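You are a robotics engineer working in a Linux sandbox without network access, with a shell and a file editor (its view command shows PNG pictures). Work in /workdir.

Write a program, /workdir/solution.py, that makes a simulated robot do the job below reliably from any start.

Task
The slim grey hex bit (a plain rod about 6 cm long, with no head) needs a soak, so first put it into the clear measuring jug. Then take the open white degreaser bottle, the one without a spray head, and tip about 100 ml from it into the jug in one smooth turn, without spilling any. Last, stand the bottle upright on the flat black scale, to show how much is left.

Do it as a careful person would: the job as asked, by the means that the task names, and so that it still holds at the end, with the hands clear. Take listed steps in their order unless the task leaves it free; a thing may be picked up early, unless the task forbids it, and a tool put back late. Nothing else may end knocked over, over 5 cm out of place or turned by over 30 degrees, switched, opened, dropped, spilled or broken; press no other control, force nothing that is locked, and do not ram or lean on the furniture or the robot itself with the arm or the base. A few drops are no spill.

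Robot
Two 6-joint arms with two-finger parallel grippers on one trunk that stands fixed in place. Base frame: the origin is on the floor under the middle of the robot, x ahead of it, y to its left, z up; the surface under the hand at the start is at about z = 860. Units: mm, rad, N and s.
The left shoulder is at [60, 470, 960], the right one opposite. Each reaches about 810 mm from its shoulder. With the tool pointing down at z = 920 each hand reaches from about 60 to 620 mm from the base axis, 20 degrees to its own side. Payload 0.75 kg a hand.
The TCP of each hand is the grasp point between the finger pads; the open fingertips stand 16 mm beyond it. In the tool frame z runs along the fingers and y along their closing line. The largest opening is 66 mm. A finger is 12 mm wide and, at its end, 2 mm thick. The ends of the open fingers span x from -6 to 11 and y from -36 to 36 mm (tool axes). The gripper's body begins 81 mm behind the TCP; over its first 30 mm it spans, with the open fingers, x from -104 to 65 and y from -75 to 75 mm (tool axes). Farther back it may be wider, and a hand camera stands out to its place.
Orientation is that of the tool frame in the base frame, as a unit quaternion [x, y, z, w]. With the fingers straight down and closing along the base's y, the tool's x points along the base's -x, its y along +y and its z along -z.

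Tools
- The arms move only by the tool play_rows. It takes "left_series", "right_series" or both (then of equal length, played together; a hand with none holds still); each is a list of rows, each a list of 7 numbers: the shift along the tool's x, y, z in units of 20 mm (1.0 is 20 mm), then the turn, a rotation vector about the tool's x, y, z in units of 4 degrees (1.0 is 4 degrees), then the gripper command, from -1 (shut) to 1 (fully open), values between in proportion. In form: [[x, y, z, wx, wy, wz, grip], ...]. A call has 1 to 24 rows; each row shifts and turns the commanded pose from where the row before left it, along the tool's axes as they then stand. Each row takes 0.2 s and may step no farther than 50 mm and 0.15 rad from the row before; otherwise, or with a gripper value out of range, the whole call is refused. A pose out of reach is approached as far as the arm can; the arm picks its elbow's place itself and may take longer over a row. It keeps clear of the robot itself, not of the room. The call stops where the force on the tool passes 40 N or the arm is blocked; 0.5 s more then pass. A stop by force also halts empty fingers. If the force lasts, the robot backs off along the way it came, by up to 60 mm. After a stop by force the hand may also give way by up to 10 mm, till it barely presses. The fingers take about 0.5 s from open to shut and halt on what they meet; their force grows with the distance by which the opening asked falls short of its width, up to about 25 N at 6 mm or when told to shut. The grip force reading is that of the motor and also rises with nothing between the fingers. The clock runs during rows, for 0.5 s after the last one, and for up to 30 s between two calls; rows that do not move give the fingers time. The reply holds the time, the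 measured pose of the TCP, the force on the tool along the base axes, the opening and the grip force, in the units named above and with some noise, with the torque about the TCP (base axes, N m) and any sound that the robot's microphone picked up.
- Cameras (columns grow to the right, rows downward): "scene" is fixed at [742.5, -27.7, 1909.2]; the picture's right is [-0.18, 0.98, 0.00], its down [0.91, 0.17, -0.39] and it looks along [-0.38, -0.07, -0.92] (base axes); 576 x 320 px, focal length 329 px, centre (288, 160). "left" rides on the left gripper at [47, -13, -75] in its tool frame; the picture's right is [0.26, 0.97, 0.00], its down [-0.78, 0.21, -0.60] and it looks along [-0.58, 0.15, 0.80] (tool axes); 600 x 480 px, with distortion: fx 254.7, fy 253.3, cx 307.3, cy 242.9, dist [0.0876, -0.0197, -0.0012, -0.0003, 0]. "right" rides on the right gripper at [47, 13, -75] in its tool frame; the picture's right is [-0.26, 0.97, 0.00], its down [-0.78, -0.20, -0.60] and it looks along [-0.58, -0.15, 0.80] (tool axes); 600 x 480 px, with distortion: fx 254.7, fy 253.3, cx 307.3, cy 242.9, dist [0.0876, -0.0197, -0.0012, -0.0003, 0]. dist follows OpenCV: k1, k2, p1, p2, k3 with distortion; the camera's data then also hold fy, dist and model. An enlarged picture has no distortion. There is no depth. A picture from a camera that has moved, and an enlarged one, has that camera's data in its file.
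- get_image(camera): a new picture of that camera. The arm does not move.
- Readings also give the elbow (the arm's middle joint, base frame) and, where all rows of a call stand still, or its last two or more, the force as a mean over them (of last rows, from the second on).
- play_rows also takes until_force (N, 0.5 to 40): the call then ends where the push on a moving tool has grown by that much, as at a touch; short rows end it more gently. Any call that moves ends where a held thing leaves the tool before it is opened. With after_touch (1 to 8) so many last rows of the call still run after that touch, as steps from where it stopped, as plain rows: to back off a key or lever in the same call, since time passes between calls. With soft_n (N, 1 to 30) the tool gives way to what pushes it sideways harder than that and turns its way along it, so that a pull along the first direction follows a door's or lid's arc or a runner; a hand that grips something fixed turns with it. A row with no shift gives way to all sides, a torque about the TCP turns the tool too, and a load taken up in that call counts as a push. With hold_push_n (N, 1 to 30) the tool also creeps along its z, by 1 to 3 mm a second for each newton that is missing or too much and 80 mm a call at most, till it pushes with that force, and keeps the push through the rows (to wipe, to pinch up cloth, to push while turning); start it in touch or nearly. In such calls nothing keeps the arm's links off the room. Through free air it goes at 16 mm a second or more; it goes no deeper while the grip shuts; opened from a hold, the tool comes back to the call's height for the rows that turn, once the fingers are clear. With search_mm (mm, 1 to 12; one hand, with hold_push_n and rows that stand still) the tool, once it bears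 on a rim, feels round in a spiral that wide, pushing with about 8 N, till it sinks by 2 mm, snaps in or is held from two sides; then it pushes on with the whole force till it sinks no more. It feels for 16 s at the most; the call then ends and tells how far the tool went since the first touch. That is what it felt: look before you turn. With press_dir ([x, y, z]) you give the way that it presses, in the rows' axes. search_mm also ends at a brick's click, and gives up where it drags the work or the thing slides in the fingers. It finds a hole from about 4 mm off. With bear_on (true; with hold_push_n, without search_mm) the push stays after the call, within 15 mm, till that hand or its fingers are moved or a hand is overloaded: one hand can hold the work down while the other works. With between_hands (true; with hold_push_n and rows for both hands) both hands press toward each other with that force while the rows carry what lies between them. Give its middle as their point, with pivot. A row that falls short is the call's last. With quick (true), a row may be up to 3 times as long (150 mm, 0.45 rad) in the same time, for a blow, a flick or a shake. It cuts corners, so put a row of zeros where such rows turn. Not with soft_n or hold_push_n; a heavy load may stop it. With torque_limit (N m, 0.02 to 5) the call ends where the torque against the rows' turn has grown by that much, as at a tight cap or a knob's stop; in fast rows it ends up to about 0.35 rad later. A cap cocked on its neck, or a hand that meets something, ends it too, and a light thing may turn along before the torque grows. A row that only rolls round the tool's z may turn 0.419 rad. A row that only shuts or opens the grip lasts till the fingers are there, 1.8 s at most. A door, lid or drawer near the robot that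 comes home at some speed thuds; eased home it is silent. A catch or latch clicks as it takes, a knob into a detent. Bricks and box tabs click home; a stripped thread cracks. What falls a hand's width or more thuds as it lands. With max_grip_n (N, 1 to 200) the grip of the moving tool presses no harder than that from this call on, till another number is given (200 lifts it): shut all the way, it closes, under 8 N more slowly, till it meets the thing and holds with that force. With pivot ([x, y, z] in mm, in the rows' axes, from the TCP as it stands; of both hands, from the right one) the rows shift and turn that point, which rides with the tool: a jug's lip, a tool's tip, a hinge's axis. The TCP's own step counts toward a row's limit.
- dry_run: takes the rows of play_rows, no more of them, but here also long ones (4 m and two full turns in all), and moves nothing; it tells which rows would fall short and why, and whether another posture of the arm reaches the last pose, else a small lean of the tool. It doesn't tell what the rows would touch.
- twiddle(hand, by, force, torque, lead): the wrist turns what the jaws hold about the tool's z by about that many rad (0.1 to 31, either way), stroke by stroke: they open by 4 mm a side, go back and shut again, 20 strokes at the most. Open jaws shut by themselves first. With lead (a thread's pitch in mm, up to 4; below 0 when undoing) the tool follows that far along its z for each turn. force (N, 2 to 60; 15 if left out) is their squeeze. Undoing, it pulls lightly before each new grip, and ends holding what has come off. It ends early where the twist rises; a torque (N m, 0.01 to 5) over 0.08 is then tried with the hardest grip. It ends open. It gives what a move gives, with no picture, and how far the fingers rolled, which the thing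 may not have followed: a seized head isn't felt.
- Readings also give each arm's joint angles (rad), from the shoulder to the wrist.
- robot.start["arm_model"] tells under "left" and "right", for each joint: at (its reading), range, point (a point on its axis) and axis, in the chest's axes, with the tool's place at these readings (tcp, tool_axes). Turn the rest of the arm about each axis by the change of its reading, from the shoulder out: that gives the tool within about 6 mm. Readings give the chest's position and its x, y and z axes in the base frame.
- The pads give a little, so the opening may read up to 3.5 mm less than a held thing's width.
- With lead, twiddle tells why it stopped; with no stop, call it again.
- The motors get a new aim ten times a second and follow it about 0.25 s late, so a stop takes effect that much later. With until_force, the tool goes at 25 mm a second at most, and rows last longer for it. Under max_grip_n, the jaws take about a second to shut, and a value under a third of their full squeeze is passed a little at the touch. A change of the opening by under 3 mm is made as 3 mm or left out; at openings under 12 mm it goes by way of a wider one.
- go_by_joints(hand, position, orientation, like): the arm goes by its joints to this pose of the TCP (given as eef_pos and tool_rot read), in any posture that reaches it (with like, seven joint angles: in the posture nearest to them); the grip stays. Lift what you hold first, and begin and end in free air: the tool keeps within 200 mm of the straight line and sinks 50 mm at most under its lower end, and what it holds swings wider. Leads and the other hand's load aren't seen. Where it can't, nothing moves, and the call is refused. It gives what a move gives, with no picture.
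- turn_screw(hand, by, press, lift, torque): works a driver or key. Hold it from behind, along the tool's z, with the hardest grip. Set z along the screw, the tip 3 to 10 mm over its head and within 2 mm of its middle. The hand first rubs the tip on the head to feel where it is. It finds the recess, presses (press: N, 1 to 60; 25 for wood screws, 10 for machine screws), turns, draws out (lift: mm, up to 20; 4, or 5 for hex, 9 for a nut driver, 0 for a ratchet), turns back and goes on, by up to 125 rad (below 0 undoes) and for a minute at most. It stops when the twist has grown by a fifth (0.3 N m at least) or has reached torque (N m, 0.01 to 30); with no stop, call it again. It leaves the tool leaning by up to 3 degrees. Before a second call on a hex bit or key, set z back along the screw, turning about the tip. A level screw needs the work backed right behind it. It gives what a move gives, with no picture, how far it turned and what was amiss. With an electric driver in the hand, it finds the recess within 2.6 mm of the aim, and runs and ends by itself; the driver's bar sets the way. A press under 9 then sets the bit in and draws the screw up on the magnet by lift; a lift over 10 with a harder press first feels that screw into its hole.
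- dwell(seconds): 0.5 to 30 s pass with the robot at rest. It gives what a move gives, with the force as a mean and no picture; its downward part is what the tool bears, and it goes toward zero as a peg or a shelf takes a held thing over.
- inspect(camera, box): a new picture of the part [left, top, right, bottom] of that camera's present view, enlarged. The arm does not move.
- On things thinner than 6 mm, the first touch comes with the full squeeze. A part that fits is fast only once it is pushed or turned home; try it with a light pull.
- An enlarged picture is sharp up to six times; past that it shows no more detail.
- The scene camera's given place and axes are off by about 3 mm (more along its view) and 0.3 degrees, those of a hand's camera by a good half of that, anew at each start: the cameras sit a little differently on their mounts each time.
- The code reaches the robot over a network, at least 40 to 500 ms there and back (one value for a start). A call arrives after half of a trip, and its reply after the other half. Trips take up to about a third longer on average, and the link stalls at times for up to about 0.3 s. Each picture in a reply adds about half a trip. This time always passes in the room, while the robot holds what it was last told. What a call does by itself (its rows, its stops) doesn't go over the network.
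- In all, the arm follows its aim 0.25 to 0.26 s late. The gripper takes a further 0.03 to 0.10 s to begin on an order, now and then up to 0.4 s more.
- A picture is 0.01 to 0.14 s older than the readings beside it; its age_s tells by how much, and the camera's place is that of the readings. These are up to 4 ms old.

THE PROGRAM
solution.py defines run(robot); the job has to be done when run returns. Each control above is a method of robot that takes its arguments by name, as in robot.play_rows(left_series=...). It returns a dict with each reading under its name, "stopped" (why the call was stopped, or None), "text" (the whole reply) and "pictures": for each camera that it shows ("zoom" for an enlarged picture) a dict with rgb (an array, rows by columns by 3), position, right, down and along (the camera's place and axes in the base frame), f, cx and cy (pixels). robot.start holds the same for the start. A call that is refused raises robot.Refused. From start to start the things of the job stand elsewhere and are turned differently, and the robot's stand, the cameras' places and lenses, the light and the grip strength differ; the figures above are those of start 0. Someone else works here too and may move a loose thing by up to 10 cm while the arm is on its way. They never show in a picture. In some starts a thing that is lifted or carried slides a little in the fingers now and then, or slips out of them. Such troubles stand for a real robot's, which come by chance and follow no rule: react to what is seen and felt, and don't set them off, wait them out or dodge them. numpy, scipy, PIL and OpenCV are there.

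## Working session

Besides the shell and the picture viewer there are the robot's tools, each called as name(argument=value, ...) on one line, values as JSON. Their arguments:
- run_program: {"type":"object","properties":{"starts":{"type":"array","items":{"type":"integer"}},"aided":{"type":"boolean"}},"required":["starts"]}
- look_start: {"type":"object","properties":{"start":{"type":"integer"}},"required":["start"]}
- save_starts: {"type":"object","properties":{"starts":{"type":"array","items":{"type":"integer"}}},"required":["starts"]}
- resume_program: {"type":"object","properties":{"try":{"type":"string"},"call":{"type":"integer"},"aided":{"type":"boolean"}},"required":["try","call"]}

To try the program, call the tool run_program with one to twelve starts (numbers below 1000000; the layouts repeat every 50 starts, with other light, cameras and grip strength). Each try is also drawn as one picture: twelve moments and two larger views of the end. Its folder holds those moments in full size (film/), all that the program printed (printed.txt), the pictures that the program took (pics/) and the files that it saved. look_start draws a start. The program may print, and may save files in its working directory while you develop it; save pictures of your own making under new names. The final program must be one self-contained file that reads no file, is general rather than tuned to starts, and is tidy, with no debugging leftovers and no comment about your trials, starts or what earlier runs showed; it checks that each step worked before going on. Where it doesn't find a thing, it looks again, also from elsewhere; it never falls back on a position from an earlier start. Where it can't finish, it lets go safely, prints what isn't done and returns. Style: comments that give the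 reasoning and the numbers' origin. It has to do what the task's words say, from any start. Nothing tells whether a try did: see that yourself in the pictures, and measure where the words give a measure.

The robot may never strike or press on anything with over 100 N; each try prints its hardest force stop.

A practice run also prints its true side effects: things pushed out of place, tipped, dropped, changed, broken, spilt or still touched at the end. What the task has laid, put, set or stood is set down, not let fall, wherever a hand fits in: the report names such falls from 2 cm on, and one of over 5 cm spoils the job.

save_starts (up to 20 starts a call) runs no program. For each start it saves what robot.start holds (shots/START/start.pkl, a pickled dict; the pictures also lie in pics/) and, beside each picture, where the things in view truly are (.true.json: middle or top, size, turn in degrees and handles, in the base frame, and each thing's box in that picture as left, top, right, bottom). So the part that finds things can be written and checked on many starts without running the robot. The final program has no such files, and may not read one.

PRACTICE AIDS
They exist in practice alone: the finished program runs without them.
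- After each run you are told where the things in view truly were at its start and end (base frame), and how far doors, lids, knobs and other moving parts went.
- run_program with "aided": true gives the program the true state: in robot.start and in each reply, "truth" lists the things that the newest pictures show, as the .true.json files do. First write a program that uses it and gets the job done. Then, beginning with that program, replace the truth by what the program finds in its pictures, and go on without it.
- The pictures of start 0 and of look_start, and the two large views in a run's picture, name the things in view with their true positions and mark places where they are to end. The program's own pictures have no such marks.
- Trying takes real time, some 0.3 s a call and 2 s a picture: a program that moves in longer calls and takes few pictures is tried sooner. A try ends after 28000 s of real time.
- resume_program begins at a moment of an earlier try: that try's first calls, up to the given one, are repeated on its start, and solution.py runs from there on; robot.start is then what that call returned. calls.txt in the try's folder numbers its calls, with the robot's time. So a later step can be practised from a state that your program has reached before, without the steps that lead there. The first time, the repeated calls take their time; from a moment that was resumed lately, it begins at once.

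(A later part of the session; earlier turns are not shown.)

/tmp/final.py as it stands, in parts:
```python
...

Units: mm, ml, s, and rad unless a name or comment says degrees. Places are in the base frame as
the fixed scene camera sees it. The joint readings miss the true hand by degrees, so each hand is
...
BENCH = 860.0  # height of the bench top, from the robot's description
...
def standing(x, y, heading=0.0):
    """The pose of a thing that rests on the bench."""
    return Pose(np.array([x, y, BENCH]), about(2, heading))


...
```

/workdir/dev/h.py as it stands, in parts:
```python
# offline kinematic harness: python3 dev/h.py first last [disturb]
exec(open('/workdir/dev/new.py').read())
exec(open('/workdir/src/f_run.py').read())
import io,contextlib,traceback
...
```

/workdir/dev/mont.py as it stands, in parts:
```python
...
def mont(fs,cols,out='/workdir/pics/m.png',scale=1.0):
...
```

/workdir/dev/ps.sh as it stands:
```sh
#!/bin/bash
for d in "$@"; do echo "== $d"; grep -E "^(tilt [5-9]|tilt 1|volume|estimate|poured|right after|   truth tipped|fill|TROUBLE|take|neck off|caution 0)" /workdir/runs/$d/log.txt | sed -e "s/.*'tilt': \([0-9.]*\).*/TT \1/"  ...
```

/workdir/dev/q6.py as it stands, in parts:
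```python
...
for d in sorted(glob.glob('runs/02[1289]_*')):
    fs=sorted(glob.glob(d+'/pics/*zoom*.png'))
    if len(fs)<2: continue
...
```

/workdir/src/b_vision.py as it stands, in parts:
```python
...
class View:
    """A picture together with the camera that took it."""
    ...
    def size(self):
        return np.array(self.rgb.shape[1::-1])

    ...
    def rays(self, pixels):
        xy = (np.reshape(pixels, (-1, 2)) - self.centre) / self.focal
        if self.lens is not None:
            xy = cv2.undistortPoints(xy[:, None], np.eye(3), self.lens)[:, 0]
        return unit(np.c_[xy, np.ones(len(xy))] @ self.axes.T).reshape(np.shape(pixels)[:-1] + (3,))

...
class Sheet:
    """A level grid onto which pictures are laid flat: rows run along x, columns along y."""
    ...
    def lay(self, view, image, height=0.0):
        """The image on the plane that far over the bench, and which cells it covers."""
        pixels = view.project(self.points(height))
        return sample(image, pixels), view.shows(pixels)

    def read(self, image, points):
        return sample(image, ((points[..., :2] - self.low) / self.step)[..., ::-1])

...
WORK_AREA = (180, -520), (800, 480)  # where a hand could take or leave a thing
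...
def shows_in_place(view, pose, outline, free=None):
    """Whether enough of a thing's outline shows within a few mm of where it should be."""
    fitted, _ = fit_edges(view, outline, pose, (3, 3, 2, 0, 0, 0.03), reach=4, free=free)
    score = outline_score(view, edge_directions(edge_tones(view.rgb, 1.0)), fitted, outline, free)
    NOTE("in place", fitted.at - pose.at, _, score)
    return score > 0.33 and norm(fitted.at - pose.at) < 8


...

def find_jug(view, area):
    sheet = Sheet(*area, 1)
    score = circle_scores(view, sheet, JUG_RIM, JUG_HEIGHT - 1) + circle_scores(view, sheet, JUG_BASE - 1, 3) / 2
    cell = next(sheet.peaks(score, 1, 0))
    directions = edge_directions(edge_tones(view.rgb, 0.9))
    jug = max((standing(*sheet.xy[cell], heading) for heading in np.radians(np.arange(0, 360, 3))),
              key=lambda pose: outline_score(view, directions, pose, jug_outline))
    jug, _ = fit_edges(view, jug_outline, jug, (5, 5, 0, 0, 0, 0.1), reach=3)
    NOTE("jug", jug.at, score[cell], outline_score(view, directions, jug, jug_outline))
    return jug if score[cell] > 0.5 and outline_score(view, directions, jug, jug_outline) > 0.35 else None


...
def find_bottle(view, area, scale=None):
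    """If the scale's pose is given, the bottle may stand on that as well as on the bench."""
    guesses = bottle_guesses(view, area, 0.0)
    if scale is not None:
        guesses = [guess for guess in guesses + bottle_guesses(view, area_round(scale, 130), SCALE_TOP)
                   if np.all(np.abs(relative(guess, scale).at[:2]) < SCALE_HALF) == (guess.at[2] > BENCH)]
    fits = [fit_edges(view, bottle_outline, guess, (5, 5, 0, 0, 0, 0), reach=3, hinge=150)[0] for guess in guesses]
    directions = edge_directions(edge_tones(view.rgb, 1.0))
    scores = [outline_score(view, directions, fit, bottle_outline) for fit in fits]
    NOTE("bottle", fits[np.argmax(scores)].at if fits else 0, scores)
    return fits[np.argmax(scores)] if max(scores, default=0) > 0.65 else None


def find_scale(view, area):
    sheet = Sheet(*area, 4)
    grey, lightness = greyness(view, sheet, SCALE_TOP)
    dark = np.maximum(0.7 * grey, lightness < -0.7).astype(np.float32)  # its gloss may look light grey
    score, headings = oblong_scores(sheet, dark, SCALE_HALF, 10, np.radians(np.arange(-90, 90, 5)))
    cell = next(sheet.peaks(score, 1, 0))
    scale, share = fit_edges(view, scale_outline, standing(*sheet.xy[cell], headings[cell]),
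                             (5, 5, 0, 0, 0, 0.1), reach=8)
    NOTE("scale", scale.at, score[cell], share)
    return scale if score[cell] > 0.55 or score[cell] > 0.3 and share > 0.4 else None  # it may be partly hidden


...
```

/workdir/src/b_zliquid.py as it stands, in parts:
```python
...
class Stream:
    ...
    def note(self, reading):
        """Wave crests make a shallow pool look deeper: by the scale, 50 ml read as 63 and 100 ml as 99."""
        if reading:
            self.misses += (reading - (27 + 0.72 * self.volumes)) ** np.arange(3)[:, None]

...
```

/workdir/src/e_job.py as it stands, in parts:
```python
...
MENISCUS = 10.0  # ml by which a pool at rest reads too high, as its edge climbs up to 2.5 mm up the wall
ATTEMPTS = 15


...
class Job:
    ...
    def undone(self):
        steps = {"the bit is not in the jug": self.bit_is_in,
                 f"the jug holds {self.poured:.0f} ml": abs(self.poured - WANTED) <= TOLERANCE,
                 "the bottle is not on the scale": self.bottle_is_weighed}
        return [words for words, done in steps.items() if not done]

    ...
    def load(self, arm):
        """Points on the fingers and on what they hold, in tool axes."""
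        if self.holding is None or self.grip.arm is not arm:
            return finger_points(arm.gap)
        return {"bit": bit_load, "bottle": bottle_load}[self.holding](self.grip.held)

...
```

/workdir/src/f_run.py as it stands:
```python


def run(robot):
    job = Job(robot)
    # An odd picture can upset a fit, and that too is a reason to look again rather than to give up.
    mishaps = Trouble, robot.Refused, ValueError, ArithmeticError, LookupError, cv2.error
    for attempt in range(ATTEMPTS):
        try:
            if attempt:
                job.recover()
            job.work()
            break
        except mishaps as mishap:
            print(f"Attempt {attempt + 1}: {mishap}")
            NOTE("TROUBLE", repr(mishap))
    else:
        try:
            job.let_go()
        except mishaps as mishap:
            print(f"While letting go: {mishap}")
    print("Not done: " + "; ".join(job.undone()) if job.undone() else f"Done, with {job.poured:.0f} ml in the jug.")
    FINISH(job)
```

View /workdir/runs/030_start2015/film.png

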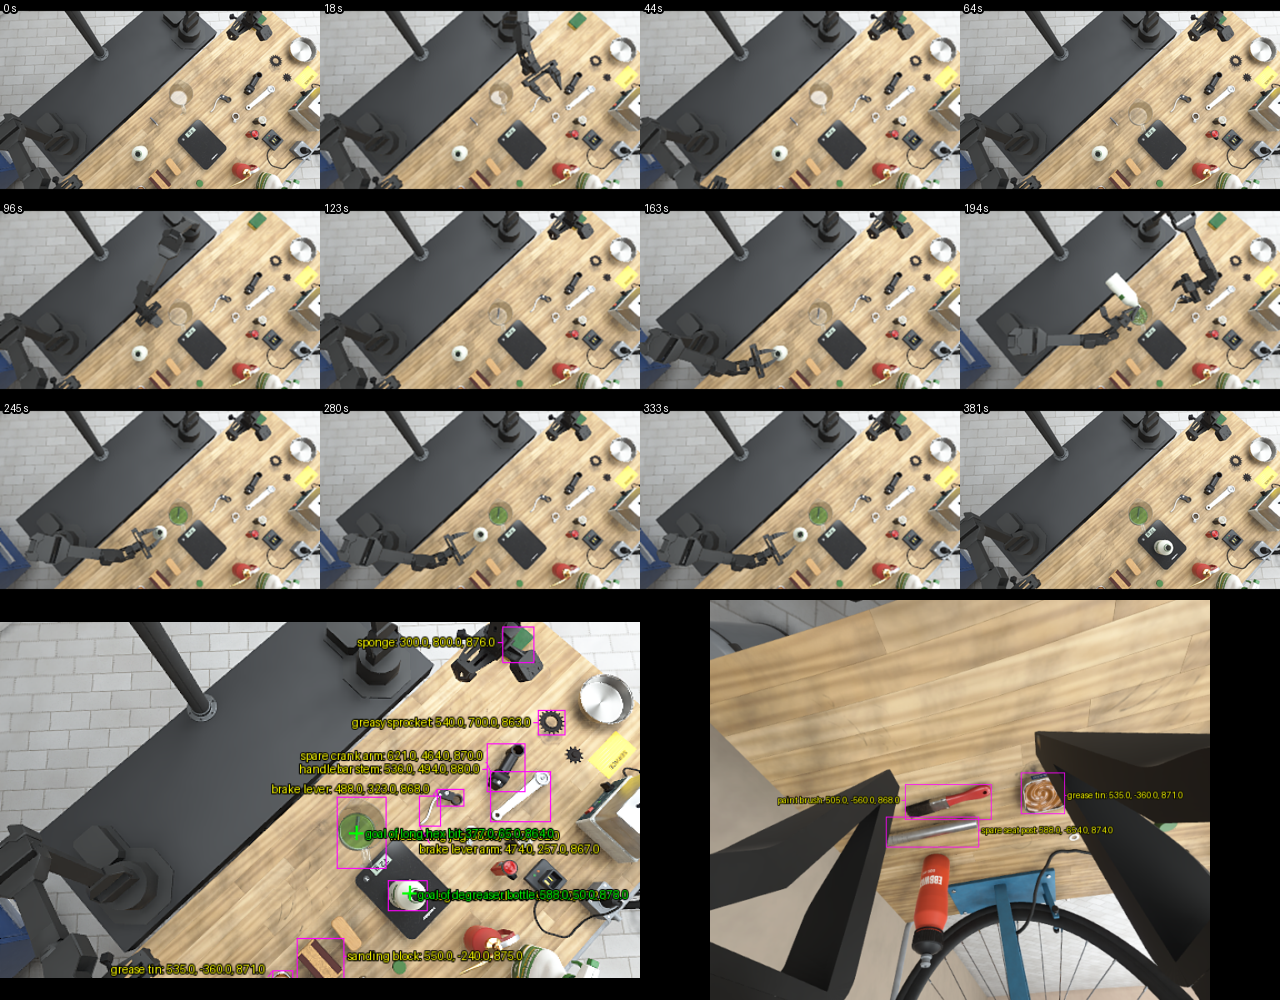

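```bash
cd /workdir; grep -v -E "^line|^   truth" runs/030_start2015/log.txt | sed -E 's/^   lead (\w+) t ([0-9.]+).*/   \1 t \2/' | sed -n 1,48p | cut -c1-130 | awk '/^   /{printf "%s;",$0; next}{print}' | cut -c1-260; bash dev/ps.sh 030_start2015 030_start1117 | cut -c1-900
```

```text
bit [304 -50] [0.76 0.37 0.37]
jug [307.4 134.7 860. ] 1.01 0.69
scale [568.78  48.29 860.  ] 0.95 0.5
bottle [ 375.82 -212.09  860.  ] [0.95 0.42 0.49 0.15 0.27 0.21]
   left t 10.6;mount [1.31 1.01 0.33] 0.73
look left [-5.17  0.66  5.38] [0.16 1.07 0.41]
   left t 18.6;look left [-4.02  3.46 -4.92] [ 0.91  0.37 -0.77]
   left t 26.7;   right t 30.0;mount [-2.98  0.53  2.93] 1.0
look right [-4.75 -0.13  0.92] [ 1.56  0.49 -0.97]
   right t 38.0;look right [-0.48  2.88  1.46] [-0.34  0.1  -0.44]
   right t 46.3;caution 1.0
bit grip left [ 0.47 -0.   -0.88] [-0.88 -0.   -0.47]
   left t 53.1;in place [ 0.24 -0.54 -0.08] 0.11 -0.01
jug [373.86  64.8  860.  ] 1.05 0.81
TROUBLE Trouble('the jug is no longer where it was')
   left t 64.1;bit [304 -50] [0.76 0.38 0.36]
jug [373.95  65.14 860.  ] 1.08 0.8
scale [568.77  48.33 860.  ] 0.9 0.51
bottle [ 375.65 -212.05  860.  ] [0.95 0.44 0.48 0.1  0.27 0.25]
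caution 1.0
bit grip left [ 0.47 -0.   -0.88] [-0.88 -0.   -0.47]
   left t 78.6;in place [-0.11 -0.33 -0.71] 0.67 0.79
in place [-0.    0.02  0.98] 0.88 0.93
   left t 81.3;look left [-1.12 -5.34 -1.72] [ 0.44 -0.21  0.44]
in place [-0.03 -0.29 -0.93] 0.64 0.8
in place [0.02 0.02 0.95] 0.88 0.93
bit [305. -49.] [0.78 0.12 0.07]
   left t 85.3;   left t 86.4;   left t 87.5;   left t 89.9;   left t 90.7;   left t 92.6;bit gap 9.7 [ 0.25 -2.19  5.93] [ 0.1 -1.7 11.4]
   left t 95.5;   left t 97.8;   left t 99.9;in place [-0.   -0.46 -0.97] 0.62 0.81
== 030_start2015

   TROUBLE Trouble('the jug is no longer where it was')
   fill 65.5 0.05 | take right 25.0 0.0 | neck off 0.39 13.07 26.8 | tilt 103.3 103.02 | (160/48) 142 TT 103 | (157/41) 149 (163/34) 159 (170/29) 163 (175/24) 172 (180/21) 173 (184/18) 176 (187/15) 178 (189/13) 181 (191/12) 185 (193/10) 187 (195/9) lag 0.22 due 0.2 poured 200.58 | take right 25.0 0.0 | 
   TROUBLE Trouble('the right hand was stopped: stopped in row 9 (right hand): the held thing left the tool; the commanded 
   take right 25.0 0.0 | 
   TROUBLE Trouble('the right hand was stopped: stopped in row 7 (right hand): the held thing left the tool; the commanded 
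   take right 25.0 0.0 | 
== 030_start1117
fill 65.5 0.06 | take left -35.0 0.0 | neck off 1.41 11.38 27.2 | tilt 103.3 103.35 | (162/50) 152 TT 104 | (162/45) 156 (166/39) 181 (176/33) 172 (180/29) 181 (185/25) 180 (188/22) 188 (191/20) 186 (193/18) lag 0.15 due 0.09 poured 203.06 | 
```

```bash
cd /workdir; python3 - <<'EOF'
def sub(p,*pairs):
    s=open(p).read()
    for a,b in pairs:
        assert a in s,a
        s=s.replace(a,b)
    open(p,'w').write(s)
sub('src/a_head.py',
('''Units: mm, ml, s, and rad unless''','''The robot surveys the bench, lowers the bit into the jug and looks into the bottle to see how full
it is. One hand then takes the bottle by the neck and tips it, while the other hand's camera reads
the level in the jug. Each step is checked; after any trouble the bench is surveyed afresh, and
what is left to do is taken up from there.

Units: mm, ml, s, and rad unless'''))
sub('src/b_vision.py',
('''    """Whether enough of a thing's outline shows within a few mm of where it should be."""''',
 '''    """Whether a thing's outline shows within a few mm of where it should be. An outline that lies
    a centimetre or two off still scores up to 0.3, by the parts that run along the shift."""'''),
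('''    """If the scale's pose is given, the bottle may stand on that as well as on the bench."""''',
 '''    """If the scale's pose is given, the bottle may stand on that as well as on the bench. Its outline
    scores 0.7 to 0.95; other round things and the scale's display reach about 0.5."""'''),
('''def find_jug(view, area):
''','''def find_jug(view, area):
    """Rim and base give the place, handle and spout the heading. A jug in plain view scores twice the limits."""
'''),
('''def find_scale(view, area):
''','''def find_scale(view, area):
    """The dark oblong of the scale's size. If it is partly hidden, its edges have to bear it out."""
'''),
(''' and share > 0.4 else None  # it may be partly hidden''',''' and share > 0.4 else None'''))
sub('src/b_zliquid.py',
('''"""Wave crests make a shallow pool look deeper: by the scale, 50 ml read as 63 and 100 ml as 99."""''',
 '''"""Wave crests make a shallow pool look deeper; the line is the gauge's calibration by weight."""'''))
sub('src/f_run.py',
('''    print("Not done: " + "; ".join(job.undone()) if job.undone() else f"Done, with {job.poured:.0f} ml in the jug.")
''','''    undone = job.undone()
    print("Not done: " + "; ".join(undone) if undone else f"Done, with about {job.poured:.0f} ml in the jug.")
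'''))
sub('src/e_job.py',('''f"the jug holds {self.poured:.0f} ml"''','''f"the jug holds about {self.poured:.0f} ml"'''),
('''ATTEMPTS = 15
''','''ATTEMPTS = 15  # each slip and each moved thing costs one
'''))
EOF
python3 dev/final.py; grep -n -i -E "NOTE\(|DEV|debug|start [0-9]|trial|earlier|pickle|open\(" solution.py | cut -c1-140; sed -n '/^# -* the job/,/# ---- looking/p' solution.py | head -70
cat > dev/disp2.py <<'EOF'
exec(open('/workdir/dev/new.py').read())
def NOTE(*a): pass
ims=[]
for d in sorted(glob.glob(f'runs/{sys.argv[1]}_*'),key=lambda d:int(d.split('start')[1])):
    v=View(load(sorted(glob.glob(d+'/pics/*zoom*.png'))[-1][:-4]))
    s=find_scale(v,WORK_AREA) or standing(*(v.at+v.rays(v.size/2)*(BENCH+88-v.at[2])/v.rays(v.size/2)[2])[:2]-[18,0])
    sheet=Sheet(s.at[:2]-[135,100],s.at[:2]+[135,100],.9); im=np.ascontiguousarray(sheet.lay(v,v.rgb,18)[0][::-1,::-1]); cv2.putText(im,d.split('start')[1],(4,22),0,.8,(255,0,0),2); ims.append(im)
mont(ims,6,scale=1)
EOF
```

```text
unused {'_', '__init__'}
  unused in scale_outline {'eye'}
1977 lines
314:        peaks: a population of trial steps is bred rather than one of them improved."""
461:        def misses(trial):
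462:            return (((view.project(place(stepped(trial), points)) - pixels) * across).sum(1) - offsets) / per_mm
731:    def note(self, reading):
1066:    does; or None. Trial steps, most of them upward, branch out from both ends until two branches meet."""
1076:    for trial in range(1500):
1077:        own, facing = trees[trial % 2], trees[1 - trial % 2]
1078:        if trial:
1087:            stations = (branch + nearest[::-1])[::-1 if trial % 2 else 1]
1911:                stream.note(gauge())
# -------------------------------------------------------------------------------------- the job

OUTLINES = {"jug": jug_outline, "bottle": bottle_outline}
WANTED, TOLERANCE = 100.0, 25.0  # ml
LAST_FLOW = 12.0  # ml/s as the jug gets its share: slow enough to time, and a degree less still leaves a stream
CUT_OFF = 0.3  # s for which the stream runs on after the order to turn back has arrived
SAG = np.radians(0.6)  # by which the soft wrist falls short of a tilt, with the bottle held out
MENISCUS = 10.0  # ml by which a pool at rest reads too high, as its edge climbs up to 2.5 mm up the wall
ATTEMPTS = 15  # each slip and each moved thing costs one


def free_of_fingers(view, arm):
    points = finger_points(arm.gap)
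    points = points[points[:, 2] > -45]  # the part in front of the hand's camera
    return uncovered(view, *(place(arm.pose, points[points[:, 1] * side > 0]) for side in (1, -1)))


def camera_error(view, arm):
    """How far a hand's camera sits from its given place, by where the fingers show in it; or None."""
    fits = [fit_edges(view, lambda eye: finger_outline(arm.gap), shifted(arm.pose, arm.pose.axes @ [x, y, 0]),
                      (2, 2, 2, 0, 0, 0), reach=2) for x, y in itertools.product((0, -2, 2), repeat=2)]
    fingers, share = max(fits, key=lambda fit: fit[1])
    return (arm.pose.at - fingers.at) @ fingers.axes if share > 0.6 else None


class Job:
    def __init__(self, robot):
        self.robot = robot
        self.arms = [Arm(robot, "left"), Arm(robot, "right")]
        self.scene = View(robot.start["pictures"]["scene"])
        self.map = None
        self.things = {}  # where each thing last stood
        self.last_miss = np.zeros(3)  # where a hand last looked for one of them in vain
        self.holding = None  # the name of the thing that a hand holds now
        self.grip = None  # and the grip on it
        self.hold = None  # for the bottle, the kind of grip as well
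        self.bit_was_over_jug = self.bit_is_in = False
        self.first_fill = self.fill = None  # ml in the bottle at the outset and now, if known
        self.regrips = 0
        self.poured = 0.0  # ml in the jug
        self.bottle_was_set_on_pan = self.bottle_is_weighed = False

    def work(self):
        """Does whatever is still to do, from a fresh look at the bench."""
        self.survey()
        for arm in self.arms:
            self.calibrate(arm)
        if not self.bit_is_in:
            self.put_bit_in_jug()
        if self.poured < WANTED - TOLERANCE and self.fill is None:
            # After a pour that seemed short, the bottle's own level decides whether to add more.
            self.fill = self.measure_fill()
            self.first_fill = self.first_fill or self.fill
            self.poured = max(self.first_fill - self.fill, 0)
        if self.poured < WANTED - TOLERANCE:
            self.pour()
        self.stand_bottle_on_scale()

    def undone(self):
        steps = {"the bit is not in the jug": self.bit_is_in,
                 f"the jug holds about {self.poured:.0f} ml": abs(self.poured - WANTED) <= TOLERANCE,
                 "the bottle is not on the scale": self.bottle_is_weighed}
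        return [words for words, done in steps.items() if not done]

    # ---- looking
```

```bash
cd /workdir; sed -i 's/a population of trial steps/a population of random steps/; s/def misses(trial):/def misses(candidate):/; s/place(stepped(trial), points)) - pixels) \* across).sum(1) - offsets) \/ per_mm/place(stepped(candidate), points)) - pixels) * across).sum(1) - offsets) \/ per_mm/' src/b_vision.py; sed -i 's/or None. Trial steps/or None. Random steps/; s/for trial in range(1500)/for count in range(1500)/; s/trees\[trial % 2\], trees\[1 - trial % 2\]/trees[count % 2], trees[1 - count % 2]/; s/        if trial:/        if count:/; s/if trial % 2 else 1/if count % 2 else 1/' src/d_room.py; python3 dev/final.py; grep -c -i trial solution.py; cp -r src src_bak_031
```

```text
unused {'_', '__init__'}
  unused in scale_outline {'eye'}
1977 lines
0
```

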